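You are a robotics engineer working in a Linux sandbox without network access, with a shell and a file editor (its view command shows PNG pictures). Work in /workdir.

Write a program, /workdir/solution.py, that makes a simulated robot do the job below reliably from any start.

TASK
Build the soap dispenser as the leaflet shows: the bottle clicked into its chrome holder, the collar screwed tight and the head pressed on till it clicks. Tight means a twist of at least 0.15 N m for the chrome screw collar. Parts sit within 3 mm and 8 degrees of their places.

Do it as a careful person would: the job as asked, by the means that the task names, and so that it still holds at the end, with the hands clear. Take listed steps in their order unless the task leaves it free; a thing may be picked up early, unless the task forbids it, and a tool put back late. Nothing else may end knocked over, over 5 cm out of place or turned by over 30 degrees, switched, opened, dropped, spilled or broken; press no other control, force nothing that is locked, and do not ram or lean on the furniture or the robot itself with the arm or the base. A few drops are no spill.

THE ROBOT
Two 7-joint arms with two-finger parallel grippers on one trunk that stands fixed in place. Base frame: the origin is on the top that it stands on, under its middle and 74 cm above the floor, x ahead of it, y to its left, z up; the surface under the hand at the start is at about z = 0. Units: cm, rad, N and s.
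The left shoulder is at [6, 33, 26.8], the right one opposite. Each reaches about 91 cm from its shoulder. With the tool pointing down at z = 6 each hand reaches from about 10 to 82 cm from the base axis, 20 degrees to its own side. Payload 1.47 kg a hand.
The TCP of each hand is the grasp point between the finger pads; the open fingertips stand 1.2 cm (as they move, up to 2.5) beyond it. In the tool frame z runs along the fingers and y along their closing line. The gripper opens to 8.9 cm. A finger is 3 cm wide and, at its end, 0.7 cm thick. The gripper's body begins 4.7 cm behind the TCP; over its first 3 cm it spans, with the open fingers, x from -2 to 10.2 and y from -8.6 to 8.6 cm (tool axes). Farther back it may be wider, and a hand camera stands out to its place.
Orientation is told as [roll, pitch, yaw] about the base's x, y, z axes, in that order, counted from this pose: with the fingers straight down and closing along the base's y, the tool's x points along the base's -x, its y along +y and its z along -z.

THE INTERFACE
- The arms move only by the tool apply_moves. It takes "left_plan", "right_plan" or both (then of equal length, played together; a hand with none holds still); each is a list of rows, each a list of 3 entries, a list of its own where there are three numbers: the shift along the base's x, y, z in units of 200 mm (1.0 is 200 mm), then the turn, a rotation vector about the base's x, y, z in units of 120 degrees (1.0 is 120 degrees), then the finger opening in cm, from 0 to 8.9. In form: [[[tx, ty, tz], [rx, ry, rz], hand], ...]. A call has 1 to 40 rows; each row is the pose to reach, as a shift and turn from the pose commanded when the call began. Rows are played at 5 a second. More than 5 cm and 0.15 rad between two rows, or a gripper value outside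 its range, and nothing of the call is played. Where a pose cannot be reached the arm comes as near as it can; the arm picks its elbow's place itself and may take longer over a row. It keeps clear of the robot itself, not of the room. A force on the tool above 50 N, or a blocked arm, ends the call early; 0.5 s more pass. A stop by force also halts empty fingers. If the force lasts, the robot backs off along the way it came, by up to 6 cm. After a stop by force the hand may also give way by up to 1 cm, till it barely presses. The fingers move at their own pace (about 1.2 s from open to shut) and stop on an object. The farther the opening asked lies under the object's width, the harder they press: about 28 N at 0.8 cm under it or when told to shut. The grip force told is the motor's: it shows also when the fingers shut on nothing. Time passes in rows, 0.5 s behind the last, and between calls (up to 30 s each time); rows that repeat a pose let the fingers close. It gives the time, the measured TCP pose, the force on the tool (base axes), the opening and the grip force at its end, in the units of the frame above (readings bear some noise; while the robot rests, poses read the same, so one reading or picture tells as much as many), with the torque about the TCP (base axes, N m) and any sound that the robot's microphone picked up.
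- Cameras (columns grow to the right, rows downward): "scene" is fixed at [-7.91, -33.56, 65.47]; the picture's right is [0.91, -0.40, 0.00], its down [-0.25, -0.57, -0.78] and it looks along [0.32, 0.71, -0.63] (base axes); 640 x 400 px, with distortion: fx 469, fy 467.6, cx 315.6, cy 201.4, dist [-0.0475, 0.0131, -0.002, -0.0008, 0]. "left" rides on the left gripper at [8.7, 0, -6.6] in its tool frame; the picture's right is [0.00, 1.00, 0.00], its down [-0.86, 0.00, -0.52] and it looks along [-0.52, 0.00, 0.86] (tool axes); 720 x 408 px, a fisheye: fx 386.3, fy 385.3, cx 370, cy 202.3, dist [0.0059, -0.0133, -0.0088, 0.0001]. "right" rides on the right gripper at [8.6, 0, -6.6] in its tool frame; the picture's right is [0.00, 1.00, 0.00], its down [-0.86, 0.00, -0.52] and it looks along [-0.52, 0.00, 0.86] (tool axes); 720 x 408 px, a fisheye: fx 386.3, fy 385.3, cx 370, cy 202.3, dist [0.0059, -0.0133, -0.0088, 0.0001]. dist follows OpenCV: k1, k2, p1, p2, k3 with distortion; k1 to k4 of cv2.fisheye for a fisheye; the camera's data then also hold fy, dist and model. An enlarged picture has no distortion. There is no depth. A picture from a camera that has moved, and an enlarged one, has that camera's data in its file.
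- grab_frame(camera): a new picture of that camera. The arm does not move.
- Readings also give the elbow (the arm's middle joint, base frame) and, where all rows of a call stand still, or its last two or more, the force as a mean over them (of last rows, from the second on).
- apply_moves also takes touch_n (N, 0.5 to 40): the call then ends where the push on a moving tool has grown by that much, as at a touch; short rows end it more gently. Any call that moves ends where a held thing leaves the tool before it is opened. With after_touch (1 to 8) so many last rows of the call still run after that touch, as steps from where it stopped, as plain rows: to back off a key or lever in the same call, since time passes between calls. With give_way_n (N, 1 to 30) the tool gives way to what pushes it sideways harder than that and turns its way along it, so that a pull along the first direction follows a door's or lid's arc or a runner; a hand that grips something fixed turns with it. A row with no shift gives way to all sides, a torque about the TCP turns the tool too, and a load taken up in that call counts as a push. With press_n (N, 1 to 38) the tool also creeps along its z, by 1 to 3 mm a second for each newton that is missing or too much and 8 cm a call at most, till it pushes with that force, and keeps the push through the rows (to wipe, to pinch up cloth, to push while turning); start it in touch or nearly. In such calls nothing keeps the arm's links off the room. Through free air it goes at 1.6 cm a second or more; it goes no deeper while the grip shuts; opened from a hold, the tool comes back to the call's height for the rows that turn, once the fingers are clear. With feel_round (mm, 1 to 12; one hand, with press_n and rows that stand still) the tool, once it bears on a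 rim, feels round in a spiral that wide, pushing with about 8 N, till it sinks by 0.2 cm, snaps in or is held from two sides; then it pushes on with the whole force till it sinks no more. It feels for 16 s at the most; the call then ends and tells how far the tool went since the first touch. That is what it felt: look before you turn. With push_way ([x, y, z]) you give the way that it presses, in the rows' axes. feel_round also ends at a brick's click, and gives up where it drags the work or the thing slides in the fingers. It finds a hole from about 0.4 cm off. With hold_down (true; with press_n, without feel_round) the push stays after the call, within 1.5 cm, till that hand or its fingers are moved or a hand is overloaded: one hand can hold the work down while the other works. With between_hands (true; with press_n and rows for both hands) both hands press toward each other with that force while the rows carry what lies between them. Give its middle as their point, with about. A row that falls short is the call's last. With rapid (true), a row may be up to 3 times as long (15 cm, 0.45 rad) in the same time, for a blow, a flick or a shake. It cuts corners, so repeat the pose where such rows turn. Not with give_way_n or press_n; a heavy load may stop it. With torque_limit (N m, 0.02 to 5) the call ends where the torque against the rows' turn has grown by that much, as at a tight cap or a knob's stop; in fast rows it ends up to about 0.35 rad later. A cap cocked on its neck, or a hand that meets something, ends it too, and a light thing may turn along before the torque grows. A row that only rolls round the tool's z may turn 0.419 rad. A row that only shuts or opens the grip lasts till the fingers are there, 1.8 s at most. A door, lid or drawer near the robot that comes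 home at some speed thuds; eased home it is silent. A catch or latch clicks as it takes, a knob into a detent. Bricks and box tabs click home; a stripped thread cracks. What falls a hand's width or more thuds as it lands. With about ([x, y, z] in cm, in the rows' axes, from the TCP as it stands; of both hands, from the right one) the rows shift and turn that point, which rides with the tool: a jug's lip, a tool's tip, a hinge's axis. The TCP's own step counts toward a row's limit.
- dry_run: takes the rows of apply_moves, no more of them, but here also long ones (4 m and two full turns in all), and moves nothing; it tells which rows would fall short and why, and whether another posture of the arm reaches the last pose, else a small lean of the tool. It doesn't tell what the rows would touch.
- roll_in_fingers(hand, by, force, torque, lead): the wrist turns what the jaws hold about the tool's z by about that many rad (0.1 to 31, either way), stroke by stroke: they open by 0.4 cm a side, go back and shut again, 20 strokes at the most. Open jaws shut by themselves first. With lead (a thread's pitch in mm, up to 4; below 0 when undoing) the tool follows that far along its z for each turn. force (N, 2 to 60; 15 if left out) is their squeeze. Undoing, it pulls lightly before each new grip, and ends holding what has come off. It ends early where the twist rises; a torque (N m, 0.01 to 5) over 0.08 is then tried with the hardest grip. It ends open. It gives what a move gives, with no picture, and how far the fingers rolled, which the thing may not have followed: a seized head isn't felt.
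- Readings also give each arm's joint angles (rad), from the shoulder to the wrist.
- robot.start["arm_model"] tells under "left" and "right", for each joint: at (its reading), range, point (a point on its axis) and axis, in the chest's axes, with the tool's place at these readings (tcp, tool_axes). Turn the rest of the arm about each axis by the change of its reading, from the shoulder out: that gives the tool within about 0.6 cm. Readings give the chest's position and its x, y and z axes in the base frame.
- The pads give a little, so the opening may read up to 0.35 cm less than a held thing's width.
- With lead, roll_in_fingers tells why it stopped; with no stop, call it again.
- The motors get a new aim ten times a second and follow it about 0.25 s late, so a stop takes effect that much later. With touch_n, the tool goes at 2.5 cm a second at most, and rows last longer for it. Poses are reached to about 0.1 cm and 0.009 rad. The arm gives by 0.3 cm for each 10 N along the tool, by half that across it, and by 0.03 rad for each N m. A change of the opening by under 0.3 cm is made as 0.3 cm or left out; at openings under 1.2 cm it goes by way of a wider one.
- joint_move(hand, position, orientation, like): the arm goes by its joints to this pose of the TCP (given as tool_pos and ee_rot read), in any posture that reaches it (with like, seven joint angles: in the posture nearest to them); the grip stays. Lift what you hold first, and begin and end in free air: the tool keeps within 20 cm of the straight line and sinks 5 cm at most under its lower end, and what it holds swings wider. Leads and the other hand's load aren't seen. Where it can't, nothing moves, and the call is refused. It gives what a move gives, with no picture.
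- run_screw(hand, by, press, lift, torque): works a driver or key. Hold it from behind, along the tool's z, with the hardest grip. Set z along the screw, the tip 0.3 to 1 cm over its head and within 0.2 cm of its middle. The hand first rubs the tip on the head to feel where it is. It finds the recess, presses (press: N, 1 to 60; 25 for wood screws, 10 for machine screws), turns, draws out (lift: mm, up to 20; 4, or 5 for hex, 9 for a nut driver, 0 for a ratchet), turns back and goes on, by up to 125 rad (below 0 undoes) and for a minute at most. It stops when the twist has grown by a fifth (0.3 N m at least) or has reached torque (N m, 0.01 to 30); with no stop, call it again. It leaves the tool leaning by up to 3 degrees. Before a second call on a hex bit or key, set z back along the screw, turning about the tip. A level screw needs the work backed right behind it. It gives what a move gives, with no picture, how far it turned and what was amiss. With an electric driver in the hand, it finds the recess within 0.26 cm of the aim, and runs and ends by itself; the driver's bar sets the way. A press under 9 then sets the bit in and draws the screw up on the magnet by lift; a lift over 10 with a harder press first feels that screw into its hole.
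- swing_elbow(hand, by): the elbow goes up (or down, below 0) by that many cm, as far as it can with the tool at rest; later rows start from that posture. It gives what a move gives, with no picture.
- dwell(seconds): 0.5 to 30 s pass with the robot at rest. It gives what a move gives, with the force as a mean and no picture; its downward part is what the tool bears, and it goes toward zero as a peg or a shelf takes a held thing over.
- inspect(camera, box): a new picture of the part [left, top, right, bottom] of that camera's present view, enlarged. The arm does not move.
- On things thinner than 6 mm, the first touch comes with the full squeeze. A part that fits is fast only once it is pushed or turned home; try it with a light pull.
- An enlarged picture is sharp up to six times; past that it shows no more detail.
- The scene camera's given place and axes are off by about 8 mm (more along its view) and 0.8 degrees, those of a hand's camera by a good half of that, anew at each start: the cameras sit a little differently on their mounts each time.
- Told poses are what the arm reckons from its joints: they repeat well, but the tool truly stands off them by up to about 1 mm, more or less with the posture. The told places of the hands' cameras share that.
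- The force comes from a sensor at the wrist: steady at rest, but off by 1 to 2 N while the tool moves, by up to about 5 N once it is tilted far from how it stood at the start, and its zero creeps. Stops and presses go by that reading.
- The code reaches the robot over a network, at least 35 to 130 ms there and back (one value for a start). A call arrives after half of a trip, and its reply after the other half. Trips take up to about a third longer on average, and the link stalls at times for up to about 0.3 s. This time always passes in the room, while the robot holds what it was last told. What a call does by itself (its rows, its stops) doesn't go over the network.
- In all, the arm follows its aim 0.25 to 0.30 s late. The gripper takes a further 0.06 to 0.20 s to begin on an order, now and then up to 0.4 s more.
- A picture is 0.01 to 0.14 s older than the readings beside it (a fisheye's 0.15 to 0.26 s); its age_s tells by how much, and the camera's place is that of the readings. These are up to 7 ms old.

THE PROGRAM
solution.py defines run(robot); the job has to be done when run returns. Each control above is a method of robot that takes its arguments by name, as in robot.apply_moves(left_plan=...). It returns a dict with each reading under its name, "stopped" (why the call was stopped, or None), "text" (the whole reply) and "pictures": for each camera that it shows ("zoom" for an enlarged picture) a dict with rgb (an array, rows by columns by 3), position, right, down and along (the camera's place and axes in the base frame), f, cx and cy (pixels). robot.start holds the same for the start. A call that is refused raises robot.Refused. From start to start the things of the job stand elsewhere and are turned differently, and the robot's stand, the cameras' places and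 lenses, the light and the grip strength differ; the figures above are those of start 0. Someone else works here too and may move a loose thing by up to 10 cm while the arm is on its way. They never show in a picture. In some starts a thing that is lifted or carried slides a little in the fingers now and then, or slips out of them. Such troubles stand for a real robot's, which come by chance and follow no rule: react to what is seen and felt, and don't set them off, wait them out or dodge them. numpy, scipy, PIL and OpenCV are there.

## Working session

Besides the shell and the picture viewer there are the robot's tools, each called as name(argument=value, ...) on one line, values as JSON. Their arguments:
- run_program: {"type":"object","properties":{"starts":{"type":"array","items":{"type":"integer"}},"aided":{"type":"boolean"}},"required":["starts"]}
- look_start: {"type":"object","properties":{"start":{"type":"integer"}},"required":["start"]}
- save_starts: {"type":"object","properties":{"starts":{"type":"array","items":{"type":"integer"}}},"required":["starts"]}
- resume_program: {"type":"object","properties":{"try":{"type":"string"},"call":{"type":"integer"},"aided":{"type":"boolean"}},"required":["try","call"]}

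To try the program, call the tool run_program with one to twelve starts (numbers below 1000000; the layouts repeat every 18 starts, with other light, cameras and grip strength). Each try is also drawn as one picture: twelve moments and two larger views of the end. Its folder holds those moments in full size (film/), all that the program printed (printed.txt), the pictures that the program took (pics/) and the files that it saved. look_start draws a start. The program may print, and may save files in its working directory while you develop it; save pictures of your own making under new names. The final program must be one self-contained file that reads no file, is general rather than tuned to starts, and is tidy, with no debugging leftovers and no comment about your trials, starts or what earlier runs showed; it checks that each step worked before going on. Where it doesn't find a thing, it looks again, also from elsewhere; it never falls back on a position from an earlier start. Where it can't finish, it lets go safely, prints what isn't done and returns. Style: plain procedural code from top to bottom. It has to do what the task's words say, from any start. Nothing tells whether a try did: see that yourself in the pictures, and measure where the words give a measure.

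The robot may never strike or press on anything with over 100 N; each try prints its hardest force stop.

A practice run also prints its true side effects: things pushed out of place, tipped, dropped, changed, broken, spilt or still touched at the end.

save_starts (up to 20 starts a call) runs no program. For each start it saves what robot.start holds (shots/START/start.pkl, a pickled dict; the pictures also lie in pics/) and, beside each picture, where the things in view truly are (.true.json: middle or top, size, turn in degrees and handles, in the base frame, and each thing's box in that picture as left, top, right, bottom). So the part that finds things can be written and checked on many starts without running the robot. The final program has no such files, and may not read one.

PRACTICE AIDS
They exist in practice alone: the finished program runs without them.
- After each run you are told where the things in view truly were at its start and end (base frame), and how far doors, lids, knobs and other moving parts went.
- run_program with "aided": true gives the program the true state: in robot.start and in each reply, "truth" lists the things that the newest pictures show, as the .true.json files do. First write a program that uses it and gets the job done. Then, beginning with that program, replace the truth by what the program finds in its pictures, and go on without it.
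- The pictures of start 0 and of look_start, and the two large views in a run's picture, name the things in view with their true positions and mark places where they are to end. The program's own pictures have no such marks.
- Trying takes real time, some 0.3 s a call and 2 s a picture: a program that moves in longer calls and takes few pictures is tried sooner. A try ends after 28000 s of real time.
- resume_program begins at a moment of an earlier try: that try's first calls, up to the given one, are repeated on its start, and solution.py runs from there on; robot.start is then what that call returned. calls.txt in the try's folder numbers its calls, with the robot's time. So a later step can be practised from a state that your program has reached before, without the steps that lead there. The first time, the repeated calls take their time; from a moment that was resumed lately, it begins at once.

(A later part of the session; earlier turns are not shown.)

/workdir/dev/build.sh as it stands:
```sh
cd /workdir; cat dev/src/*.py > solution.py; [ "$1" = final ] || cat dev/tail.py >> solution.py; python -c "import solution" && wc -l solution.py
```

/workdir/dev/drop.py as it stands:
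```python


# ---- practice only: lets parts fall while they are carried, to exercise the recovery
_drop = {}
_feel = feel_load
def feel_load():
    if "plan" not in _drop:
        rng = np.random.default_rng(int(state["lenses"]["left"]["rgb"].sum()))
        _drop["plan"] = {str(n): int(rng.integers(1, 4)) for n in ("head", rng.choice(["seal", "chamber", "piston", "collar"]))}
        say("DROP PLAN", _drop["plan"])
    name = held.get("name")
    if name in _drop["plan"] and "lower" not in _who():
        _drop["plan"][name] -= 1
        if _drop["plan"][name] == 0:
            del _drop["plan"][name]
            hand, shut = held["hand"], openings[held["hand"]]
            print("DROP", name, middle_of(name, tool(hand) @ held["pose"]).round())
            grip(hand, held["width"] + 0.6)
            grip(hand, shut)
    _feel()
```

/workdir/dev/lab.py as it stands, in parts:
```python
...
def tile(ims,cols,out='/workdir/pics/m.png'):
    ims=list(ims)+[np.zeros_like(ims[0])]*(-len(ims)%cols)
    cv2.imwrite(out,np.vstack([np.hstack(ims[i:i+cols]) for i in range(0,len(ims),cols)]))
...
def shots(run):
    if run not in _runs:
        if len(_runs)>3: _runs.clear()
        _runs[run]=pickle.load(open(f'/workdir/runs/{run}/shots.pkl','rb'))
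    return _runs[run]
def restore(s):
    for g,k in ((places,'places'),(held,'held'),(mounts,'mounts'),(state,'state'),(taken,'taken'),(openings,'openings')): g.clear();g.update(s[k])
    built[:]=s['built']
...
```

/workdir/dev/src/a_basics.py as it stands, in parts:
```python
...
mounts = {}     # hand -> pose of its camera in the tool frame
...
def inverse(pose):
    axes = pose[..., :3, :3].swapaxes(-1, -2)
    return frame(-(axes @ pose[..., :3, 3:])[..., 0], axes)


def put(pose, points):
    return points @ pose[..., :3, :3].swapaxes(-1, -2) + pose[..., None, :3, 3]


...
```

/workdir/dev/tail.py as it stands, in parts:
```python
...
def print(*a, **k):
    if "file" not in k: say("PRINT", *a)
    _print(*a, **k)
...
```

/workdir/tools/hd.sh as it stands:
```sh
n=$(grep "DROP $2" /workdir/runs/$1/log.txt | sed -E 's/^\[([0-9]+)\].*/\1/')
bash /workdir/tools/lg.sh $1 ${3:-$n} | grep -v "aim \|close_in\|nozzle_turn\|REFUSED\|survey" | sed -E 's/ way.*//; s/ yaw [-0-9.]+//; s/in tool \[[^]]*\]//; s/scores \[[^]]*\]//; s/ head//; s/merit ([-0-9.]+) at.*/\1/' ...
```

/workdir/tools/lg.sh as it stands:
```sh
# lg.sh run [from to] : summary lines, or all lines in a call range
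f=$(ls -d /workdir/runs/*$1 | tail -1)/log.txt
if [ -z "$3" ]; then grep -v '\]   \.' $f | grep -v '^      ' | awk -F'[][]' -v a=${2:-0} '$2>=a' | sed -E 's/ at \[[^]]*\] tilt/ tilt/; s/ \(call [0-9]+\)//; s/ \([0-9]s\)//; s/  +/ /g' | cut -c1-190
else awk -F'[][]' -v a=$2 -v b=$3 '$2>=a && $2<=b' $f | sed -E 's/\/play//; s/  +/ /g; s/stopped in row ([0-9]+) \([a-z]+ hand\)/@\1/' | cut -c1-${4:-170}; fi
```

View /workdir/pics/m.png

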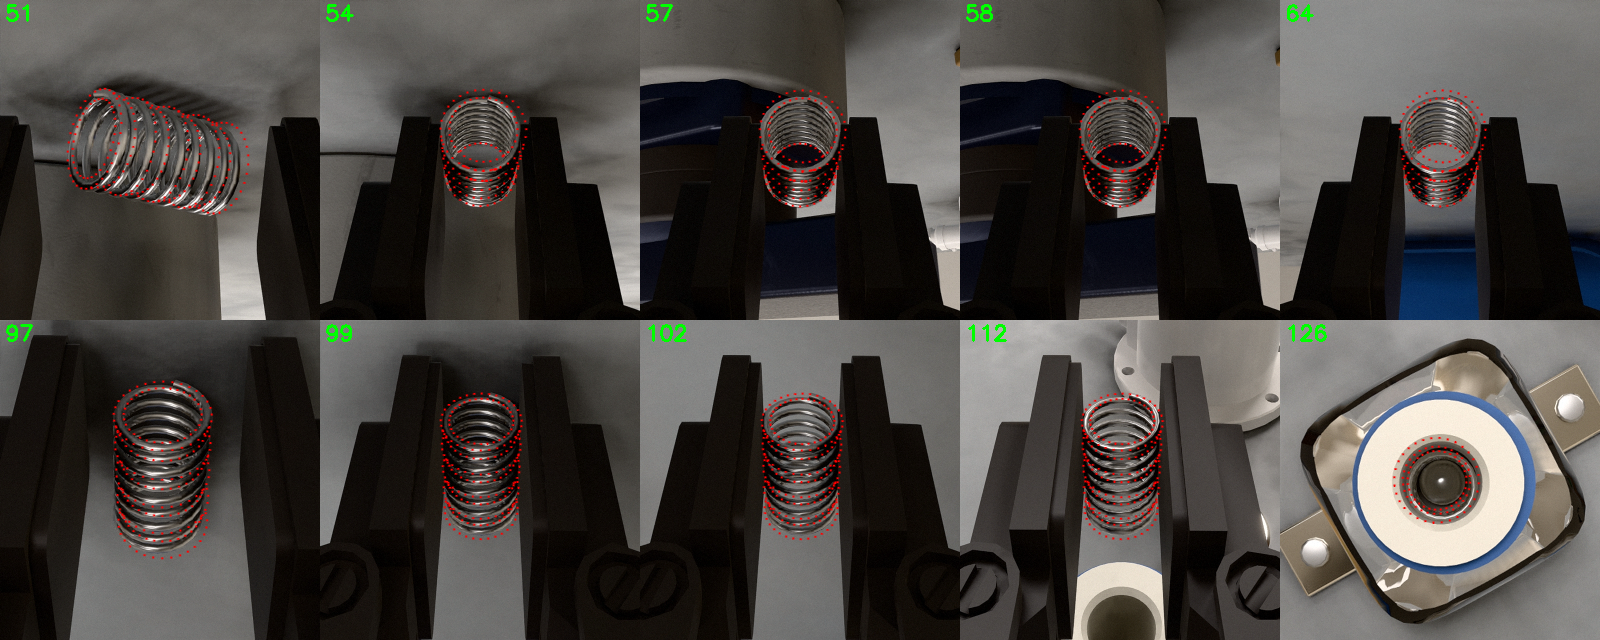

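```bash
cd /workdir && cp -r dev/src dev/src_bak12 && bash tools/lg.sh 053_start151 294 | cut -c1-130 | tail -22; sed -i 's/for n in ("head", rng.choice(\["seal", "chamber", "piston", "collar"\]))}/for n in rng.choice(PARTS, 2, replace=False)}/' dev/drop.py && grep -n '"plan"\] = ' dev/drop.py && bash dev/build.sh && cat dev/drop.py >> solution.py && python -c "import solution"
```

```text
[375] close_in head False last score [0.55]
[388] plan_grasp head goalz 16.9 right pitch 0 width 3.12 merit 2.21 at [28.54 18.2 3.89] way [0. 0. 8.] (24s)
[395] find_near score 0.51 head tilt 14.0
[395] close_in head False last score [0.51]
[407] plan_grasp head goalz 16.9 left pitch 10 width 3.12 merit 2.23 at [35.37 12.16 4.08] way [0. 0. 8.] (13s)
[415] find_near score 0.58 head tilt 14.0
[420] close_in head True last score [0.58]
[422] note_load in tool [-0.09 0. 2.42] head tilt 14.0
[425] nozzle_turn 1.1 yaw -23.8
[425] measure_load scores [0. 0.] in tool [-0.09 0. 2.42] head tilt 14.0
[433] aim score [0.32] spot [19.88 11.03 0. ] collar tilt 0.0
[434] nozzle_turn 4.0 yaw -86.0
[434] measure_load scores [0.01 0. ] in tool [-0.29 0. 2.43] head tilt 0.2
[476] lower head True bottom [19.88 11.2 17.24]
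[506] nozzle_turn 0.0 yaw -85.9
[506] see_on_dispenser score [-0. -0.] head tilt 6.2
[528] press_on top 19.14 clicks 2 pops 1
[535] nozzle_turn 0.0 yaw -88.4
[535] see_on_dispenser score [-0. -0.] head tilt 5.2
[535] build_in ===== head DONE t=1491.6 real=1543 clicks 2 pops 1 (78s)
[539] PRINT The dispenser is built.
[539] END cpu 144 real 1548
9:        _drop["plan"] = {str(n): int(rng.integers(1, 4)) for n in rng.choice(PARTS, 2, replace=False)}
2276 solution.py
```

run_program(starts=[18,20,21,22,23,24,25,27,29,30,32], aided=true)

```text
start 18: the program ran to its end; ended at 2151 s after 1442 calls; force stops 0; side effects: none; picture: runs/054_start18/film.png
truly, at the start (base frame, cm): blue neck seal middle [28.0, 31.1, 0.5], turned 54.0 degrees; white pump chamber middle [9.2, 17.7, 1.0], turned -171.0 degrees; steel valve ball middle [14.3, 2.6, 2.5], turned -77.0 degrees; steel pump spring middle [15.4, 9.9, 1.3], turned 132.0 degrees; green pump piston middle [19.4, 1.0, 4.2], turned -77.0 degrees; frosted square bottle middle [22.3, 41.1, 2.9], turned 3.0 degrees; chrome screw collar middle [33.1, 46.6, 1.7], turned 88.0 degrees; chrome pump head middle [29.1, 18.4, 1.4], turned -174.0 degrees; leaflet middle [48.9, 22.0, 13.3], turned -96.0 degrees; wash bag middle [38.5, 74.1, 6.3], turned -6.0 degrees; pump parts board middle [18.3, -3.6, 4.4], turned -77.0 degrees
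truly, at the end (base frame, cm): blue neck seal middle [20.0, 20.9, 11.8], turned -33.0 degrees; white pump chamber middle [20.0, 21.0, 7.0], turned -67.0 degrees; steel valve ball middle [20.0, 21.0, 8.7], turned -132.0 degrees; steel pump spring middle [19.9, 20.9, 9.8], turned 78.0 degrees; green pump piston middle [20.0, 21.0, 14.0], turned -153.0 degrees; frosted square bottle middle [20.0, 21.0, 6.2], turned -4.0 degrees; chrome screw collar middle [67.6, -16.8, 2.3], turned 172.0 degrees; chrome pump head middle [29.1, 18.4, 1.4], turned -174.0 degrees; wash bag middle [38.4, -31.8, 6.3], turned 6.0 degrees
DROP collar [21. 18. 37.]
Mishap: the collar has slipped out of the fingers
Mishap: the collar is not where it was seen
Mishap: the collar is not on the dispenser
Mishap: the collar is not where it was seen
Mishap: the collar is not where it was seen
Mishap: the collar is not on the dispenser
Mishap: the collar is not in sight
Mishap: the collar is not in sight
Mishap: the collar is not on the dispenser
Mishap: the collar is not in sight
Not done: collar, head

start 20: the program ran to its end; ended at 1581 s after 1120 calls; force stops 0; side effects: none; picture: runs/054_start20/film.png
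truly, at the start (base frame, cm): blue neck seal middle [31.8, 38.0, 0.5], turned 35.0 degrees; white pump chamber middle [31.3, 16.8, 1.0], turned -66.0 degrees; steel valve ball middle [18.3, 3.8, 2.5], turned -110.0 degrees; steel pump spring middle [13.3, -11.2, 2.1], turned -146.0 degrees; green pump piston middle [21.6, -0.5, 4.2], turned -110.0 degrees; frosted square bottle middle [25.9, 56.6, 2.9], turned 61.0 degrees; chrome screw collar middle [4.7, 18.1, 1.7], turned 142.0 degrees; chrome pump head middle [13.7, 14.1, 1.4], turned -136.0 degrees; leaflet middle [50.6, 27.2, 13.3], turned -91.0 degrees; pump parts board middle [18.1, -3.6, 4.4], turned -110.0 degrees; wash bag middle [38.5, 74.1, 6.3], turned -6.0 degrees; wash bag middle [38.4, -31.8, 6.3], turned 6.0 degrees
truly, at the end (base frame, cm): blue neck seal middle [20.0, 21.1, 11.8], turned -28.0 degrees; white pump chamber middle [20.1, 21.1, 7.0], turned -154.0 degrees; steel valve ball middle [20.1, 21.1, 8.7], turned -109.0 degrees; steel pump spring middle [20.0, 21.0, 9.8], turned -34.0 degrees; green pump piston middle [20.0, 21.1, 14.0], turned -172.0 degrees; frosted square bottle middle [20.0, 21.0, 6.2], turned -4.0 degrees; chrome screw collar middle [20.0, 21.0, 12.0], turned 179.0 degrees; chrome pump head middle [18.4, 21.0, 17.7], turned -90.0 degrees; wash bag middle [38.4, -31.8, 6.3], turned 6.0 degrees
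DROP chamber [31. 17.  9.]
Mishap: the chamber has slipped out of the fingers
DROP ball [18.  4. 11.]
Mishap: the ball has slipped out of the fingers
Mishap: the spring has slipped out of the fingers
The dispenser is built.

start 21: the program ran to its end; ended at 1828 s after 1128 calls; force stops 0; side effects: none; picture: runs/054_start21/film.png
truly, at the start (base frame, cm): blue neck seal middle [33.0, -8.3, 0.5], turned -1.0 degrees; white pump chamber middle [23.4, -11.7, 0.9], turned 47.0 degrees; steel valve ball middle [18.0, -37.7, 2.5], turned -62.0 degrees; steel pump spring middle [19.7, -2.8, 1.3], turned -49.0 degrees; green pump piston middle [23.4, -38.0, 4.2], turned -62.0 degrees; frosted square bottle middle [35.6, -21.7, 2.9], turned -60.0 degrees; chrome screw collar middle [29.7, 18.6, 1.7], turned 14.0 degrees; chrome pump head middle [28.4, -30.5, 1.4], turned -88.0 degrees; leaflet middle [55.0, -15.1, 13.3], turned -90.0 degrees; wash bag middle [38.4, -71.8, 6.3], turned 6.0 degrees; pump parts board middle [23.4, -42.8, 4.4], turned -62.0 degrees; wash bag middle [38.5, 34.1, 6.3], turned -6.0 degrees
truly, at the end (base frame, cm): blue neck seal middle [20.0, -19.1, 11.8], turned -22.0 degrees; white pump chamber middle [20.0, -19.1, 7.0], turned -142.0 degrees; steel pump spring middle [20.0, -19.0, 9.8], turned 117.0 degrees; green pump piston middle [18.0, -13.1, 3.4], turned -27.0 degrees; frosted square bottle middle [20.0, -19.0, 6.2], turned 0.0 degrees; chrome screw collar middle [29.7, 18.6, 1.7], turned 14.0 degrees; chrome pump head middle [28.4, -30.5, 1.4], turned -88.0 degrees; wash bag middle [38.5, 34.1, 6.3], turned -6.0 degrees; pump parts board middle [23.4, -42.8, 4.4], turned -62.0 degrees
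Mishap: the spring has slipped out of the fingers
DROP piston [ 18. -13.  20.]
Mishap: the piston has slipped out of the fingers
Mishap: the piston is not in sight
Mishap: the piston is not in the chamber
Mishap: the piston is not in sight
Mishap: the piston is not in sight
Mishap: the piston is not in the chamber
Mishap: the piston is not in sight
Mishap: the piston is not in sight
Mishap: the piston is not in the chamber
Mishap: the piston is not in sight
Not done: piston, collar, head

start 22: the program ran to its end; ended at 1211 s after 866 calls; force stops 0; side effects: none; picture: runs/054_start22/film.png
truly, at the start (base frame, cm): blue neck seal middle [35.9, -28.2, 0.5], turned 27.0 degrees; white pump chamber middle [19.0, -30.0, 1.0], turned -124.0 degrees; steel valve ball middle [19.9, -41.4, 2.5], turned -100.0 degrees; steel pump spring middle [21.8, -14.9, 1.3], turned 75.0 degrees; green pump piston middle [23.9, -45.0, 4.2], turned -100.0 degrees; frosted square bottle middle [14.3, 1.9, 2.9], turned -70.0 degrees; chrome screw collar middle [15.2, -16.4, 1.7], turned 111.0 degrees; chrome pump head middle [38.6, -20.3, 1.4], turned -161.0 degrees; leaflet middle [55.3, -13.9, 13.3], turned -84.0 degrees; pump parts board middle [21.0, -48.7, 4.4], turned -100.0 degrees; wash bag middle [43.4, -76.8, 6.3], turned 6.0 degrees; wash bag middle [43.5, 29.1, 6.3], turned -6.0 degrees
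truly, at the end (base frame, cm): blue neck seal middle [25.0, -24.0, 11.8], turned 38.0 degrees; white pump chamber middle [25.0, -24.0, 7.0], turned -152.0 degrees; steel pump spring middle [25.0, -24.0, 9.8], turned 130.0 degrees; green pump piston middle [25.0, -24.0, 14.0], turned -74.0 degrees; frosted square bottle middle [25.0, -24.0, 6.2], turned 86.0 degrees; chrome screw collar middle [25.0, -24.0, 12.0], turned 71.0 degrees; chrome pump head middle [23.3, -24.0, 17.7], turned -91.0 degrees; pump parts board middle [21.1, -48.7, 4.4], turned -100.0 degrees
DROP spring [ 22. -15.   9.]
Mishap: the spring has slipped out of the fingers
DROP collar [ 15. -16.  10.]
Mishap: the collar has slipped out of the fingers
The dispenser is built.

start 23: the program ran to its end; ended at 1373 s after 939 calls; force stops 0; side effects: none; picture: runs/054_start23/film.png
truly, at the start (base frame, cm): blue neck seal middle [37.1, 13.6, 0.5], turned -9.0 degrees; white pump chamber middle [26.4, 3.2, 1.3], turned -42.0 degrees; steel valve ball middle [17.9, -1.1, 2.5], turned -94.0 degrees; steel pump spring middle [26.5, 11.0, 1.3], turned 81.0 degrees; green pump piston middle [22.3, -4.2, 4.2], turned -94.0 degrees; frosted square bottle middle [29.2, 21.5, 2.9], turned 145.0 degrees; chrome screw collar middle [20.7, 32.1, 1.7], turned 86.0 degrees; leaflet middle [53.3, 13.8, 13.3], turned -85.0 degrees; wash bag middle [38.5, 64.1, 6.3], turned -6.0 degrees; pump parts board middle [19.8, -8.2, 4.4], turned -94.0 degrees
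truly, at the end (base frame, cm): blue neck seal middle [20.0, 11.0, 11.7], turned -24.0 degrees; white pump chamber middle [20.0, 11.0, 7.0], turned -102.0 degrees; steel valve ball middle [20.0, 11.0, 8.7], turned -113.0 degrees; steel pump spring middle [20.0, 10.9, 9.8], turned 80.0 degrees; green pump piston middle [20.0, 11.0, 14.0], turned -61.0 degrees; frosted square bottle middle [20.0, 11.0, 6.2], turned 0.0 degrees; chrome screw collar middle [20.0, 11.0, 12.0], turned 98.0 degrees; chrome pump head middle [18.3, 10.9, 17.7], turned -88.0 degrees; wash bag middle [38.4, -41.8, 6.3], turned 6.0 degrees
DROP chamber [20. 11. 22.]
Mishap: the chamber has slipped out over the dispenser
Mishap: the chamber is not on the dispenser
Mishap: the chamber is not on the dispenser
DROP piston [29.  8. 29.]
Mishap: the piston has slipped out of the fingers
The dispenser is built.

start 24: the program ran to its end; ended at 1087 s after 720 calls; force stops 0; side effects: dp head on the floor; picture: runs/054_start24/film.png
truly, at the start (base frame, cm): blue neck seal middle [28.2, -0.1, 0.5], turned -139.0 degrees; white pump chamber middle [41.0, -41.1, 1.0], turned -145.0 degrees; steel valve ball middle [17.4, -21.7, 2.5], turned -83.0 degrees; steel pump spring middle [27.0, -46.1, 1.3], turned 43.0 degrees; green pump piston middle [22.3, -24.0, 4.2], turned -83.0 degrees; frosted square bottle middle [12.4, 10.8, 2.9], turned -42.0 degrees; chrome screw collar middle [27.2, 8.2, 1.7], turned -31.0 degrees; chrome pump head middle [12.6, -2.3, 1.4], turned -66.0 degrees; leaflet middle [50.5, -1.6, 13.3], turned -90.0 degrees; wash bag middle [38.4, -61.8, 6.3], turned 6.0 degrees; pump parts board middle [20.6, -28.4, 4.4], turned -83.0 degrees
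truly, at the end (base frame, cm): blue neck seal middle [20.0, -9.0, 11.8], turned -157.0 degrees; white pump chamber middle [20.0, -9.0, 7.0], turned -125.0 degrees; steel valve ball middle [40.2, 2.9, 0.6], turned -44.0 degrees; steel pump spring middle [27.0, -46.1, 1.3], turned 43.0 degrees; green pump piston middle [37.2, 14.7, 4.6], turned -104.0 degrees; frosted square bottle middle [20.0, -9.0, 6.2], turned -180.0 degrees; chrome screw collar middle [26.4, 8.9, 1.7], turned -33.0 degrees; chrome pump head middle [-131.6, -33.9, -73.1], turned 98.0 degrees; wash bag middle [38.5, 44.1, 6.3], turned -6.0 degrees; wash bag middle [38.4, -61.8, 6.3], turned 6.0 degrees
DROP bottle [18.  2. 41.]
Mishap: the bottle has slipped out of the fingers
DROP ball [ 17. -22.  11.]
Mishap: the ball has slipped out of the fingers
Mishap: the ball is not between the fingers
Mishap: the ball is not in the chamber
Mishap: no hand can get at the ball
Mishap: no hand can get at the ball
Mishap: no hand can get at the ball
Mishap: no hand can get at the ball
Mishap: no hand can get at the ball
Mishap: no hand can get at the ball
Mishap: no hand can get at the ball
Not done: ball, spring, piston, collar, head

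start 25: the program ran to its end; ended at 1221 s after 924 calls; force stops 0; side effects: none; picture: runs/054_start25/film.png
truly, at the start (base frame, cm): blue neck seal middle [38.4, 14.6, 0.5], turned -30.0 degrees; white pump chamber middle [23.8, 0.7, 1.0], turned 109.0 degrees; steel valve ball middle [10.6, -7.5, 2.5], turned -50.0 degrees; green pump piston middle [16.0, -6.7, 4.2], turned -50.0 degrees; frosted square bottle middle [31.4, 30.8, 2.9], turned -162.0 degrees; chrome screw collar middle [15.9, 22.0, 1.7], turned 84.0 degrees; chrome pump head middle [28.2, 16.6, 1.4], turned -13.0 degrees; leaflet middle [54.6, 10.8, 13.3], turned -93.0 degrees; wash bag middle [38.5, 64.1, 6.3], turned -6.0 degrees; pump parts board middle [17.0, -11.4, 4.4], turned -50.0 degrees; wash bag middle [38.4, -41.8, 6.3], turned 6.0 degrees
truly, at the end (base frame, cm): blue neck seal middle [20.1, 10.9, 11.8], turned -45.0 degrees; white pump chamber middle [20.0, 10.9, 7.0], turned 127.0 degrees; green pump piston middle [20.1, 10.9, 14.0], turned -36.0 degrees; frosted square bottle middle [20.1, 10.9, 6.2], turned -1.0 degrees; chrome screw collar middle [20.1, 10.9, 12.0], turned -56.0 degrees; chrome pump head middle [18.4, 10.9, 17.7], turned -91.0 degrees; wash bag middle [38.4, -41.8, 6.3], turned 6.0 degrees
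DROP seal [20. 11. 16.]
Mishap: the seal has slipped out over the dispenser
DROP collar [16. 22. 10.]
Mishap: the collar has slipped out of the fingers
The dispenser is built.

start 27: the program ran to its end; ended at 1342 s after 1004 calls; force stops 0; side effects: none; picture: runs/054_start27/film.png
truly, at the start (base frame, cm): blue neck seal middle [14.2, 56.7, 0.5], turned -112.0 degrees; white pump chamber middle [17.1, 31.0, 1.0], turned 153.0 degrees; steel valve ball middle [20.3, 10.5, 2.5], turned -123.0 degrees; steel pump spring middle [19.5, 3.5, 2.1], turned -19.0 degrees; green pump piston middle [22.6, 5.6, 4.2], turned -123.0 degrees; frosted square bottle middle [30.2, 36.0, 2.9], turned -97.0 degrees; chrome screw collar middle [43.3, 52.3, 1.7], turned -100.0 degrees; chrome pump head middle [12.4, 20.2, 1.4], turned 45.0 degrees; leaflet middle [54.1, 15.4, 13.3], turned -86.0 degrees; pump parts board middle [18.5, 3.3, 4.4], turned -123.0 degrees; wash bag middle [43.5, 79.1, 6.3], turned -6.0 degrees; wash bag middle [43.4, -26.8, 6.3], turned 6.0 degrees
truly, at the end (base frame, cm): blue neck seal middle [25.1, 25.9, 11.8], turned 169.0 degrees; white pump chamber middle [25.0, 25.9, 7.0], turned -47.0 degrees; steel valve ball middle [25.0, 25.9, 8.7], turned -125.0 degrees; steel pump spring middle [25.0, 25.9, 9.8], turned -1.0 degrees; green pump piston middle [25.0, 26.0, 14.0], turned -111.0 degrees; frosted square bottle middle [25.0, 26.0, 6.2], turned -3.0 degrees; chrome screw collar middle [25.0, 26.0, 12.0], turned -149.0 degrees; chrome pump head middle [23.4, 26.0, 17.7], turned -90.0 degrees
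DROP bottle [30. 36. 11.]
Mishap: the bottle has slipped out of the fingers
DROP spring [23. 19. 28.]
Mishap: the spring has slipped out of the fingers
The dispenser is built.

start 29: the program ran to its end; ended at 1508 s after 896 calls; force stops 0; side effects: none; picture: runs/054_start29/film.png
truly, at the start (base frame, cm): blue neck seal middle [21.4, 2.4, 0.5], turned -105.0 degrees; white pump chamber middle [30.4, -20.2, 0.9], turned -156.0 degrees; steel valve ball middle [20.2, -23.3, 2.5], turned -92.0 degrees; steel pump spring middle [5.1, -17.7, 1.3], turned -22.0 degrees; green pump piston middle [24.7, -26.3, 4.2], turned -92.0 degrees; frosted square bottle middle [10.7, -6.4, 2.9], turned -119.0 degrees; chrome screw collar middle [27.7, 10.5, 1.7], turned 28.0 degrees; chrome pump head middle [18.8, -15.7, 1.4], turned 85.0 degrees; leaflet middle [53.4, -3.3, 13.3], turned -93.0 degrees; pump parts board middle [22.4, -30.4, 4.4], turned -92.0 degrees; wash bag middle [38.4, -61.8, 6.3], turned 6.0 degrees
truly, at the end (base frame, cm): blue neck seal middle [20.0, -9.0, 11.8], turned -98.0 degrees; white pump chamber middle [20.3, -9.9, 12.3], turned -68.0 degrees; steel valve ball middle [20.2, -23.3, 2.5], turned -92.0 degrees; steel pump spring middle [5.1, -17.7, 1.3], turned -22.0 degrees; green pump piston middle [24.7, -26.3, 4.2], turned -92.0 degrees; frosted square bottle middle [20.0, -9.0, 6.2], turned 92.0 degrees; chrome screw collar middle [27.7, 10.5, 1.7], turned 28.0 degrees; chrome pump head middle [18.8, -15.7, 1.4], turned 85.0 degrees; wash bag middle [38.5, 44.1, 6.3], turned -6.0 degrees; wash bag middle [38.4, -61.8, 6.3], turned 6.0 degrees
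DROP chamber [ 23. -16.  28.]
Mishap: the chamber has slipped out of the fingers
Mishap: the chamber is not on the dispenser
Mishap: the chamber is not on the dispenser
Mishap: the chamber is not in sight
Mishap: the chamber is not in sight
Mishap: the chamber is not on the dispenser
Mishap: the chamber is not in sight
Mishap: the chamber is not in sight
Mishap: the chamber is not on the dispenser
Mishap: the chamber is not in sight
Not done: chamber, ball, spring, piston, collar, head

start 30: the program ran to its end; ended at 1287 s after 942 calls; force stops 0; side effects: none; picture: runs/054_start30/film.png
truly, at the start (base frame, cm): blue neck seal middle [9.8, 18.1, 0.5], turned -52.0 degrees; white pump chamber middle [31.2, -23.3, 1.0], turned -23.0 degrees; steel valve ball middle [16.2, -25.0, 2.5], turned -92.0 degrees; steel pump spring middle [19.8, -8.8, 1.8], turned 120.0 degrees; green pump piston middle [20.8, -27.9, 4.2], turned -92.0 degrees; frosted square bottle middle [14.8, 6.4, 2.9], turned 70.0 degrees; chrome screw collar middle [28.1, 12.8, 1.7], turned 114.0 degrees; chrome pump head middle [10.6, -8.5, 1.4], turned 130.0 degrees; leaflet middle [53.9, -19.0, 13.3], turned -84.0 degrees; pump parts board middle [18.4, -32.1, 4.4], turned -92.0 degrees; wash bag middle [38.4, -61.8, 6.3], turned 6.0 degrees
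truly, at the end (base frame, cm): blue neck seal middle [20.0, -9.0, 11.7], turned -132.0 degrees; white pump chamber middle [20.0, -9.0, 7.0], turned 121.0 degrees; steel valve ball middle [20.0, -9.0, 8.7], turned 137.0 degrees; steel pump spring middle [19.9, -8.9, 9.8], turned 115.0 degrees; green pump piston middle [20.0, -9.0, 14.0], turned -142.0 degrees; frosted square bottle middle [20.0, -9.0, 6.2], turned -94.0 degrees; chrome screw collar middle [20.0, -9.0, 11.9], turned 103.0 degrees; chrome pump head middle [18.3, -9.0, 17.7], turned -90.0 degrees; wash bag middle [38.5, 44.1, 6.3], turned -6.0 degrees; wash bag middle [38.4, -61.8, 6.3], turned 6.0 degrees
DROP bottle [20. -5. 29.]
Mishap: the bottle has slipped out of the fingers
DROP chamber [ 31. -23.   9.]
Mishap: the chamber has slipped out of the fingers
The dispenser is built.

start 32: the program ran to its end; ended at 1218 s after 861 calls; force stops 0; side effects: none; picture: runs/054_start32/film.png
truly, at the start (base frame, cm): blue neck seal middle [23.5, 15.3, 0.5], turned -152.0 degrees; white pump chamber middle [25.1, -21.5, 1.8], turned 24.0 degrees; steel valve ball middle [18.8, -13.2, 2.5], turned -57.0 degrees; steel pump spring middle [36.1, 12.9, 1.3], turned 99.0 degrees; green pump piston middle [24.1, -13.1, 4.2], turned -57.0 degrees; frosted square bottle middle [21.0, 24.0, 2.9], turned -23.0 degrees; chrome screw collar middle [31.0, 36.3, 1.7], turned -125.0 degrees; chrome pump head middle [40.0, 19.3, 1.4], turned 9.0 degrees; leaflet middle [58.0, 5.2, 13.3], turned -86.0 degrees; pump parts board middle [24.6, -17.8, 4.4], turned -57.0 degrees; wash bag middle [43.5, 59.1, 6.3], turned -6.0 degrees
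truly, at the end (base frame, cm): blue neck seal middle [25.0, 6.0, 11.7], turned -155.0 degrees; white pump chamber middle [24.9, 6.0, 7.0], turned -56.0 degrees; steel valve ball middle [24.9, 6.0, 8.7], turned -67.0 degrees; steel pump spring middle [24.9, 6.0, 9.8], turned 75.0 degrees; green pump piston middle [24.9, 6.0, 14.0], turned -46.0 degrees; frosted square bottle middle [25.0, 6.0, 6.2], turned -93.0 degrees; chrome screw collar middle [25.0, 6.0, 12.0], turned 165.0 degrees; chrome pump head middle [23.3, 6.1, 17.7], turned -91.0 degrees; wash bag middle [43.4, -46.8, 6.3], turned 6.0 degrees; wash bag middle [43.5, 59.1, 6.3], turned -6.0 degrees
DROP bottle [25.  6. 14.]
Mishap: the bottle has slipped out over the dispenser
Mishap: the bottle is not on the dispenser
Mishap: the bottle is not on the dispenser
DROP collar [25.  6. 29.]
Mishap: the collar has slipped out over the dispenser
The dispenser is built.
```

```bash
cd /workdir; cat > /tmp/sl.py <<'EOF'
import glob,re
n=0
for d in sorted(glob.glob('/workdir/runs/0[45]*')):
    try: L=open(d+'/log.txt').read().split('\n')
    except: continue
    n+=1
    for i,l in enumerate(L):
        if 'slipped out' in l and 'PRINT' in l and not any('DROP ' in x for x in L[i-5:i]):
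            mv=[x for x in L[:i] if '  . ' in x and ' F [' in x][-2:]
            z=[re.search(r' [lr] \[(.*?)\]',x).group(1).split(',')[2] for x in mv]
            print(d[-12:],l.split('the ')[1].split()[0],mv[-1].split()[2],z)
print(n)
EOF
python /tmp/sl.py; bash tools/lg.sh 054_start24 380 | cut -c1-170 | head -50
```

```text
/040_start18 seal glide/move/play [' 18.74', ' 18.7']
/041_start37 collar glide/move/play [' 6.82', ' 10.8']
/042_start70 chamber pick_up/move/play [' 3.05', ' 5.7']
/043_start70 collar pick_up/move/play [' 2.85', ' 5.74']
/043_start76 chamber glide/move/play [' 12.9', ' 6.08']
/043_start88 seal carry/travel/swing [' 10.85', ' 37.68']
045_start106 chamber glide/move/play [' 7.64', ' 11.61']
/045_start93 seal pick_up/move/play [' 2.84', ' 6.62']
046_start120 spring carry/travel/swing [' 30.04', ' 30.47']
046_start124 bottle pick_up/move/play [' 3.93', ' 7.92']
/048_start10 bottle glide/move/play [' 7.69', ' 11.43']
s/048_start5 bottle glide/move/play [' 7.76', ' 11.75']
s/048_start5 seal glide/move/play [' 10.76', ' 29.97']
s/048_start8 seal carry/travel/swing [' 29.96', ' 29.96']
s/048_start8 seal carry/travel/swing [' 10.77', ' 29.83']
/049_start10 seal set_down/move/play [' 6.71', ' 4.91']
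/049_start10 seal pick_up/move/play [' 2.83', ' 6.38']
s/049_start9 seal glide/move/play [' 7.0', ' 10.55']
s/051_start1 chamber carry/travel/swing [' 11.12', ' 14.33']
/051_start16 chamber glide/move/play [' 7.06', ' 10.32']
s/051_start8 head set_down/move/play [' 6.66', ' 4.9']
052_start142 bottle pick_up/move/play [' 4.27', ' 8.33']
052_start149 head pick_up/move/play [' 4.15', ' 7.36']
052_start151 spring glide/move/play [' 7.74', ' 11.43']
/054_start20 spring glide/move/play [' 8.33', ' 12.34']
/054_start21 spring glide/move/play [' 7.4', ' 10.78']
140
[391] press_on top 12.48 clicks 1 pops 0
[391] build_in ===== chamber DONE t=572.9 real=1074 clicks 1 pops 0
[452] plan_grasp ball goalz 12.7 left pitch 10 width 1.1 merit 1.50 at [ 17.19 -21.64 4.66] way [0. 0. 8.] (14s)
[459] find_near score 0.41 ball tilt 0.0 | TRUE [17.4, -21.7, 2.5] tilt 0 yaw -83.0 err [ 0.03 -0.07 -0.05]
[464] close_in ball True last score [0.41]
[466] note_load in tool [-0.58 0.01 2.14] ball tilt 0.1 | TRUE [17.4, -21.7, 2.5] tilt 1 yaw -83.0 err [ 0.01 0. -0.01]
[468] PRINT DROP ball [ 17. -22. 11.]
[470] PRINT Mishap: the ball has slipped out of the fingers
[507] survey 
[519] comb_table ball tilt 0.0 | TRUE [40.2, 2.9, 0.6] tilt 112 yaw -44.0 err [-22.89 -24.37 0.74]
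[522] plan_grasp ball goalz 12.7 NONE (15s)
[530] find_near score 0.31 ball tilt 0.0 | TRUE [40.2, 2.9, 0.6] tilt 112 yaw -44.0 err [-22.5 -24.83 0.74]
[533] plan_grasp ball goalz 12.7 NONE (13s)
[544] plan_grasp ball goalz 0.0 left pitch 0 width 1.1 merit 1.34 at [ 18.58 -22.82 3.57] way [0. 0. 8.]
[556] find_near score 0.34 ball tilt 0.0 | TRUE [40.2, 2.9, 0.6] tilt 112 yaw -44.0 err [-22.58 -24.74 0.74]
[561] close_in ball True last score [0.34]
[563] note_load in tool [-1.3 -0.01 2.2 ] ball tilt 0.0 | TRUE [40.2, 2.9, 0.6] tilt 112 yaw -44.0 err [-22.62 -24.77 0.77]
[564] MOVED piston [22.3, -24.0, 4.2] -> [22.4, -24.0, 4.7] since call 563
[564] MOVED board [20.6, -28.4, 4.4] -> [20.7, -28.4, 4.8] since call 563
[565] MOVED piston [22.4, -24.0, 4.7] -> [22.8, -24.5, 7.5] since call 564
[565] MOVED board [20.7, -28.4, 4.8] -> [21.0, -28.8, 7.1] since call 564
[566] MOVED piston [22.8, -24.5, 7.5] -> [23.1, -24.5, 9.9] since call 565
[566] MOVED board [21.0, -28.8, 7.1] -> [21.2, -28.7, 9.1] since call 565
[567] measure_load scores [0.22] in tool [-1.23 -0.01 2.09] ball tilt 0.0 | TRUE [40.2, 2.9, 0.6] tilt 112 yaw -44.0 err [-22.55 -24.81 9.57]
[572] MOVED piston [23.1, -24.5, 9.9] -> [36.3, -4.8, 24.1] since call 567
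[572] MOVED board [21.2, -28.7, 9.1] -> [33.5, -8.0, 22.7] since call 567
[573] MOVED piston [36.3, -4.8, 24.1] -> [36.3, 15.0, 6.9] since call 572
[573] MOVED collar [27.2, 8.2, 1.7] -> [26.5, 9.2, 1.7] since call 572
[573] MOVED board [33.5, -8.0, 22.7] -> [33.1, 11.7, 7.0] since call 572
[574] measure_load scores [0.25] in tool [-1.23 0. 1.27] ball tilt 0.3 | TRUE [40.2, 2.9, 0.6] tilt 112 yaw -44.0 err [-8.2 16.06 4.86]
[575] MOVED piston [36.3, 15.0, 6.9] -> [36.4, 15.4, 5.5] since call 574
[575] MOVED board [33.1, 11.7, 7.0] -> [33.3, 12.1, 6.3] since call 574
[576] MOVED piston [36.4, 15.4, 5.5] -> [36.5, 15.4, 5.2] since call 575
[579] MOVED piston [36.5, 15.4, 5.0] -> [37.1, 14.9, 4.6] since call 578
[579] MOVED board [33.4, 12.1, 6.0] -> [33.9, 11.5, 5.6] since call 578
[591] plan_grasp ball goalz 12.7 right pitch 0 width 1.1 merit 2.05 at [32.06 18.9 5.52] way [0. 0. 8.]
[599] find_near score 0.42 ball tilt 0.1 | TRUE [40.2, 2.9, 0.6] tilt 112 yaw -44.0 err [-8.05 15.83 2.89]
[603] MOVED board [33.9, 11.5, 5.6] -> [33.7, 11.7, 5.7] since call 602
[604] close_in ball True last score [0.42]
[605] MOVED piston [36.9, 15.1, 4.7] -> [37.1, 14.9, 4.7] since call 604
[606] PRINT Mishap: the ball is not between the fingers
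[607] MOVED piston [37.0, 14.9, 4.7] -> [37.2, 14.7, 4.6] since call 606
[607] MOVED board [33.8, 11.6, 5.7] -> [34.0, 11.4, 5.6] since call 606
[616] bore_shows ('chamber',) [0.48]
[620] bore_shows ('chamber',) [0.43]
[620] PRINT Mishap: the ball is not in the chamber
[642] survey 
[643] plan_grasp ball goalz 12.7 NONE
[651] find_near score 0.47 ball tilt 0.0 | TRUE [40.2, 2.9, 0.6] tilt 112 yaw -44.0 err [-0.16 0.11 -0.06]
[654] plan_grasp ball goalz 12.7 NONE
```

```bash
cd /workdir && python - <<'EOF'
exec(open('/workdir/dev/lab.py').read())
ims=[]
for run,pt,half in (('054_start29',(20.3,-9.9,12.3),10),('054_start21',(18,-13.1,3.4),9),('054_start24',(40.2,2.9,.6),7),('054_start24',(37.2,14.7,4.6),9)):
    C=[]
    S=shots(run)
    for s in S[-25:]:
        restore(s);c=put(inverse(s['tool']@mounts[s['hand']]),np.array([pt]))[0]
        uv=c[:2]/c[2]*s['f']+[s['cx'],s['cy']]
        if c[2]>0 and (abs(uv-360)<300).all(): C.append((c[2]/s['f'],s['n'],uv,s))
    for k,n,uv,s in sorted(C,key=lambda r:r[0])[:4:2]:
        im=cv2.imdecode(s['png'],1)[:,:,::-1];q=200/(half/k)
        im=cv2.warpAffine(im,np.array([[q,0,200-q*uv[0]],[0,q,200-q*uv[1]]]),(400,400));cv2.putText(im,f'{run[4:]} {n}',(5,20),0,.6,(0,255,0),2);ims.append(im)
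    print(run,{k:(t['centre'],t['tilt'],t['n']) for k,t in S[-1]['truth'].items() if k in ('chamber','piston','ball')})
tile(ims,4)
EOF
```

```text
054_start29 {'chamber': ([20.3, -9.9, 12.3], 39, 893), 'ball': ([20.2, -23.3, 2.5], 1, 893), 'piston': ([24.7, -26.3, 4.2], 0, 893)}
054_start21 {'chamber': ([20.0, -19.1, 7.0], 0, 1125), 'ball': ([20.0, -19.1, 8.7], 58, 1125), 'piston': ([18.0, -13.1, 3.4], 0, 1125)}
054_start24 {'chamber': ([20.0, -9.0, 7.0], 0, 717), 'ball': ([40.2, 2.9, 0.6], 112, 717), 'piston': ([37.2, 14.7, 4.6], 30, 717)}
054_start24 {'chamber': ([20.0, -9.0, 7.0], 0, 717), 'ball': ([40.2, 2.9, 0.6], 112, 717), 'piston': ([37.2, 14.7, 4.6], 30, 717)}
```

View /workdir/pics/m.png

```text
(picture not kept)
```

```bash
cd /workdir; bash tools/hd.sh 054_start29 chamber | cut -c1-175 | head -32; echo ...; bash tools/hd.sh 054_start23 chamber | cut -c1-175 | head -12; bash tools/lg.sh 054_start24 560 567 | grep '  *\. '; cat dev/src/c_vision.py | sed -n 95,216p
```

```text
[250] PRINT DROP chamber [ 23. -16. 28.]
[252] PRINT Mishap: the chamber has slipped out of the fingers
[287] plan_grasp chamber goalz 6.2 left pitch 80 width 2.22 0.97
[295] find_near score 0.44 chamber tilt 83.0 | TRUE [28.2, -24.8, 0.9] tilt 83 err [-0.01 -0.06 0.15]
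[302] note_load  chamber tilt 83.0 | TRUE [28.1, -24.8, 1.0] tilt 83 err [ 0.06 -0.05 0.04]
[305] measure_load   chamber tilt 83.1 | TRUE [28.1, -24.8, 8.9] tilt 83 err [ 0.08 -0.03 0.07]
[314] measure_load   chamber tilt 2.5 | TRUE [19.8, -9.5, 21.5] tilt 3 err [0.04 0.09 0.11]
[317] lower chamber True bottom [19.8 -8.98 6.21]
[335] bore_shows () [0.09]
[350] PRINT Mishap: the chamber is not on the dispenser
[359] bore_shows () [0.08]
[374] PRINT Mishap: the chamber is not on the dispenser
[470] PRINT Mishap: the chamber is not in sight
[565] PRINT Mishap: the chamber is not in sight
[573] bore_shows () [0.06]
[588] PRINT Mishap: the chamber is not on the dispenser
[683] PRINT Mishap: the chamber is not in sight
[776] PRINT Mishap: the chamber is not in sight
[784] bore_shows () [0.05]
[799] PRINT Mishap: the chamber is not on the dispenser
[893] PRINT Mishap: the chamber is not in sight
[896] PRINT Not done: chamber, ball, spring, piston, collar,
[896] END cpu 415 real 2189
...
[242] PRINT DROP chamber [20. 11. 22.]
[244] PRINT Mishap: the chamber has slipped out over the dispenser
[253] bore_shows () [0.04]
[268] PRINT Mishap: the chamber is not on the dispenser
[277] bore_shows () [0.04]
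[292] PRINT Mishap: the chamber is not on the dispenser
[327] plan_grasp chamber goalz 6.2 right pitch -70 width 2.22 1.06
[335] find_near score 0.60 chamber tilt 83.0 | TRUE [33.5, 23.9, 1.0] tilt 83 err [ 0.01 -0.04 0.05]
[342] note_load  chamber tilt 83.0 | TRUE [33.5, 23.9, 1.0] tilt 83 err [-0.02 0.03 0.03]
[345] measure_load   chamber tilt 83.1 | TRUE [33.4, 23.9, 8.9] tilt 83 err [-0.02 0.01 0.06]
[354] measure_load   chamber tilt 3.8 | TRUE [19.8, 11.0, 21.7] tilt 4 err [ 0.09 -0.04 -0.01]
[357] lower chamber True bottom [20.03 10.91 6.29]
[560] . close_in/move l [18.48, -22.8, 3.55] F [-0.2, -0.1, -0.3] Mz 0.0 o 2.12 0.1 {'touch_n': 5} 
[562] . close_on/grip l [18.49, -22.8, 3.57] F [-0.2, -0.3, -0.4] Mz 0.01 o 1.16 16.8 
[564] . pick_up/move l [18.49, -22.78, 4.23] F [-0.2, -0.6, -1.2] Mz 0.01 o 1.16 16.5 {'touch_n': 10} 
[565] . pick_up/move l [18.48, -22.79, 8.32] F [-0.3, -0.1, -1.1] Mz 0.0 o 1.16 16.8 {'touch_n': 10} 
[566] . glide/move l [18.5, -22.78, 12.25] F [-0.5, -0.6, -1.5] Mz 0.0 o 1.16 16.4 
    steps = np.arange(-int(reach) - 1, int(reach) + 2)
    lines = np.float32(spot[:, None] + steps[:, None] * normal[:, None])
    dx, dy = (cv2.remap(picture[key], lines, None, cv2.INTER_LINEAR) / GAIN for key in ("dx", "dy"))
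    nx, ny = normal.T[..., None, None]
    across, askew = length(dx * nx + dy * ny), length(dy * nx - dx * ny)[:, 1:-1]
    before, here, after = across[:, :-2], across[:, 1:-1], across[:, 2:]
    weight = ((here >= before) & (here > after) & (here > 2 * askew)) * here ** 2 / (here ** 2 + 0.012 ** 2)
    best = np.arange(len(index)), (weight * here ** 0.3 * np.exp(-1.5 * (steps[1:-1] / reach) ** 2)).argmax(1)
    between = 0.5 * (before - after)[best] / ((before - 2 * here + after)[best] - 1e-9)
    return points, normal / reach, (steps[best[1] + 1] + between.clip(-0.5, 0.5)) / reach, weight[best]


def adjust(sightings, spread, reaches):
    """The change that best lays shapes on their edges; sightings(change) lists (picture, shape, pose)."""
    change, prior = np.zeros(len(spread)), 1 / (np.square(spread) + 1e-12)
    for reach in reaches:
        normal_matrix, pull = np.diag(prior), -prior * change
        varied = [sightings(change + 1e-4 * step) for step in np.eye(len(change))]
        for k, (picture, shape, pose) in enumerate(sightings(change)):
            points, normal, offset, weight = edge_offsets(picture, shape, pose, reach)
            moved = put(np.array([other[k][2] for other in varied]) @ inverse(pose), points)
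            slope = ((pixels(picture, moved) - pixels(picture, points)) * normal).sum(2) / 1e-4
            weight = weight / (1 + (offset / 0.4) ** 2)
            normal_matrix += slope * weight @ slope.T
            pull += slope @ (weight * offset)
        change = change + np.linalg.solve(normal_matrix, pull)
    return change


def fit(name, pose, pictures, spread, reach=0.2, axes=EYE):
    """Refines a thing's pose. Spread: how far it may shift along and turn about the given axes."""
    shape, local = SHAPES[name], inverse(axes) @ pose
    cameras = [to_camera(picture) @ axes for picture in pictures]

    def sightings(change):
        moved = nudged(local, change, shape["height"] / 2)
        return [(picture, shape, camera @ moved) for picture, camera in zip(pictures, cameras)]

    return axes @ nudged(local, adjust(sightings, spread, np.geomspace(reach, 0.04, 8)), shape["height"] / 2)


def sketches(shape, eyes):
    """For each eye, the indices of 96 of the shape's edge points that are visible from about there."""
    rays = eyes - shape["height"] / 2 * UP
    keys = np.c_[3 * unit(rays), np.log(length(rays))].round() @ [1, 8, 64, 512]
    keys, first, which = np.unique(keys, return_index=True, return_inverse=True)
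    for key, eye in zip(keys, eyes[first]):
        if key not in shape["sketches"]:
            index = visible_edges(shape, eye)
            index = index[spaced(unit(shape["points"][index] - eye) * length(eye), 0.2)]
            shape["sketches"][key] = np.resize(random.permutation(index), 96)
    return np.array([shape["sketches"][key] for key in keys])[which]


def matches(picture, shape, poses, slack, count=96):
    """For poses in the camera's frame: the share of the shape that lies along edges, and the share in view."""
    found, shown = np.zeros((2, len(poses)))
    middle = put(poses, shape["height"] / 2 * UP[None])[:, 0]
    framed = np.nonzero(abs(pixels(picture, middle) / picture["gap"].shape[::-1] - 0.5).max(1) < 0.75)[0]
    for start in range(0, len(framed), 2000):
        some = framed[start:start + 2000]
        pose = np.float32(poses[some])
        index = sketches(shape, inverse(pose)[:, :3, 3])[:, :count]
        points = put(pose, np.float32(shape["points"])[index])
        along = np.float32(shape["tangents"])[index] @ pose[:, :3, :3].swapaxes(1, 2)
        along = along * points[..., 2:] - points * along[..., 2:]
        row, column, seen = in_view(picture, points)
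        reach = np.maximum(np.float32(slack * picture["f"]) / points[..., 2], 1.5)
        alike = -np.cos(2 * np.arctan2(along[..., 1], along[..., 0]) - picture["slant"][row, column])
        alike *= picture["weight"][row, column]
        found[some] = (seen * alike * np.exp(-np.square(picture["gap"][row, column] / reach))).mean(1)
        shown[some] = seen.mean(1)
    return found, shown


def likeness(name, poses, pictures, slack, count=96):
    """How well the pictures show the thing at each pose, from 0 to about 1."""
    found, shown = np.stack([matches(p, SHAPES[name], to_camera(p) @ poses, slack, count) for p in pictures], 1)
    whole = np.minimum(1, 1.5 * shown.max(0)) if name != "leaflet" else 1
    return whole * found.sum(0) / (shown.sum(0) + 0.4)


def climb(rate, pose, spread, slack, height=0.0):
    """Tries poses round the best one so far, ever nearer and with ever less slack."""
    for scale in np.geomspace(1, 0.15, 6):
        changes = random.normal(size=(120, 6)) * spread * scale
        changes[0] = 0
        tries = nudged(pose, changes, height)
        pose = tries[rate(tries, slack * scale).argmax()]
    return pose


def seek(name, pose, pictures, spread):
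    """The score and pose of the thing, within that spread of the given pose."""
    def rate(tries, slack):
        return likeness(name, tries, pictures, slack)

    spread, height = np.array(spread), SHAPES[name]["height"] / 2
    tries = nudged(pose, random.normal(size=(3000, 6)) * spread, height)
    pose = climb(rate, tries[rate(tries, 0.2).argmax()], spread / 3, 0.2, height)
    pose = fit(name, pose, pictures, spread, 0.1)
    return likeness(name, pose[None], pictures, 0.08)[0], pose


def fit_mount(hand, pictures):
    """Finds how the camera sits on its hand from pictures of the fingers; tells how well they fit."""
    shapes = [finger_shape(picture["opening"]) for picture in pictures]

    def rate(tries, slack):
        return np.mean([matches(p, shape, inverse(tries), slack)[0] for p, shape in zip(pictures, shapes)], 0)

    def sightings(change):
        return [(p, shape, inverse(nudged(rough, change))) for p, shape in zip(pictures, shapes)]

    tries = shifted(CAMERA_MOUNT, random.normal(size=(4000, 3)) * 0.55)
    tries = tries[np.argsort(-rate(tries, 0.2))[:5]]
    tries = np.array([climb(rate, one, [0.15] * 3 + [0] * 3, 0.2) for one in tries])
    rough = tries[rate(tries, 0.05).argmax()]
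    mounts[hand] = nudged(rough, adjust(sightings, [0.5] * 3 + [0.02] * 3, np.geomspace(0.12, 0.02, 10)))
    return rate(mounts[hand][None], 0.03)[0]
```

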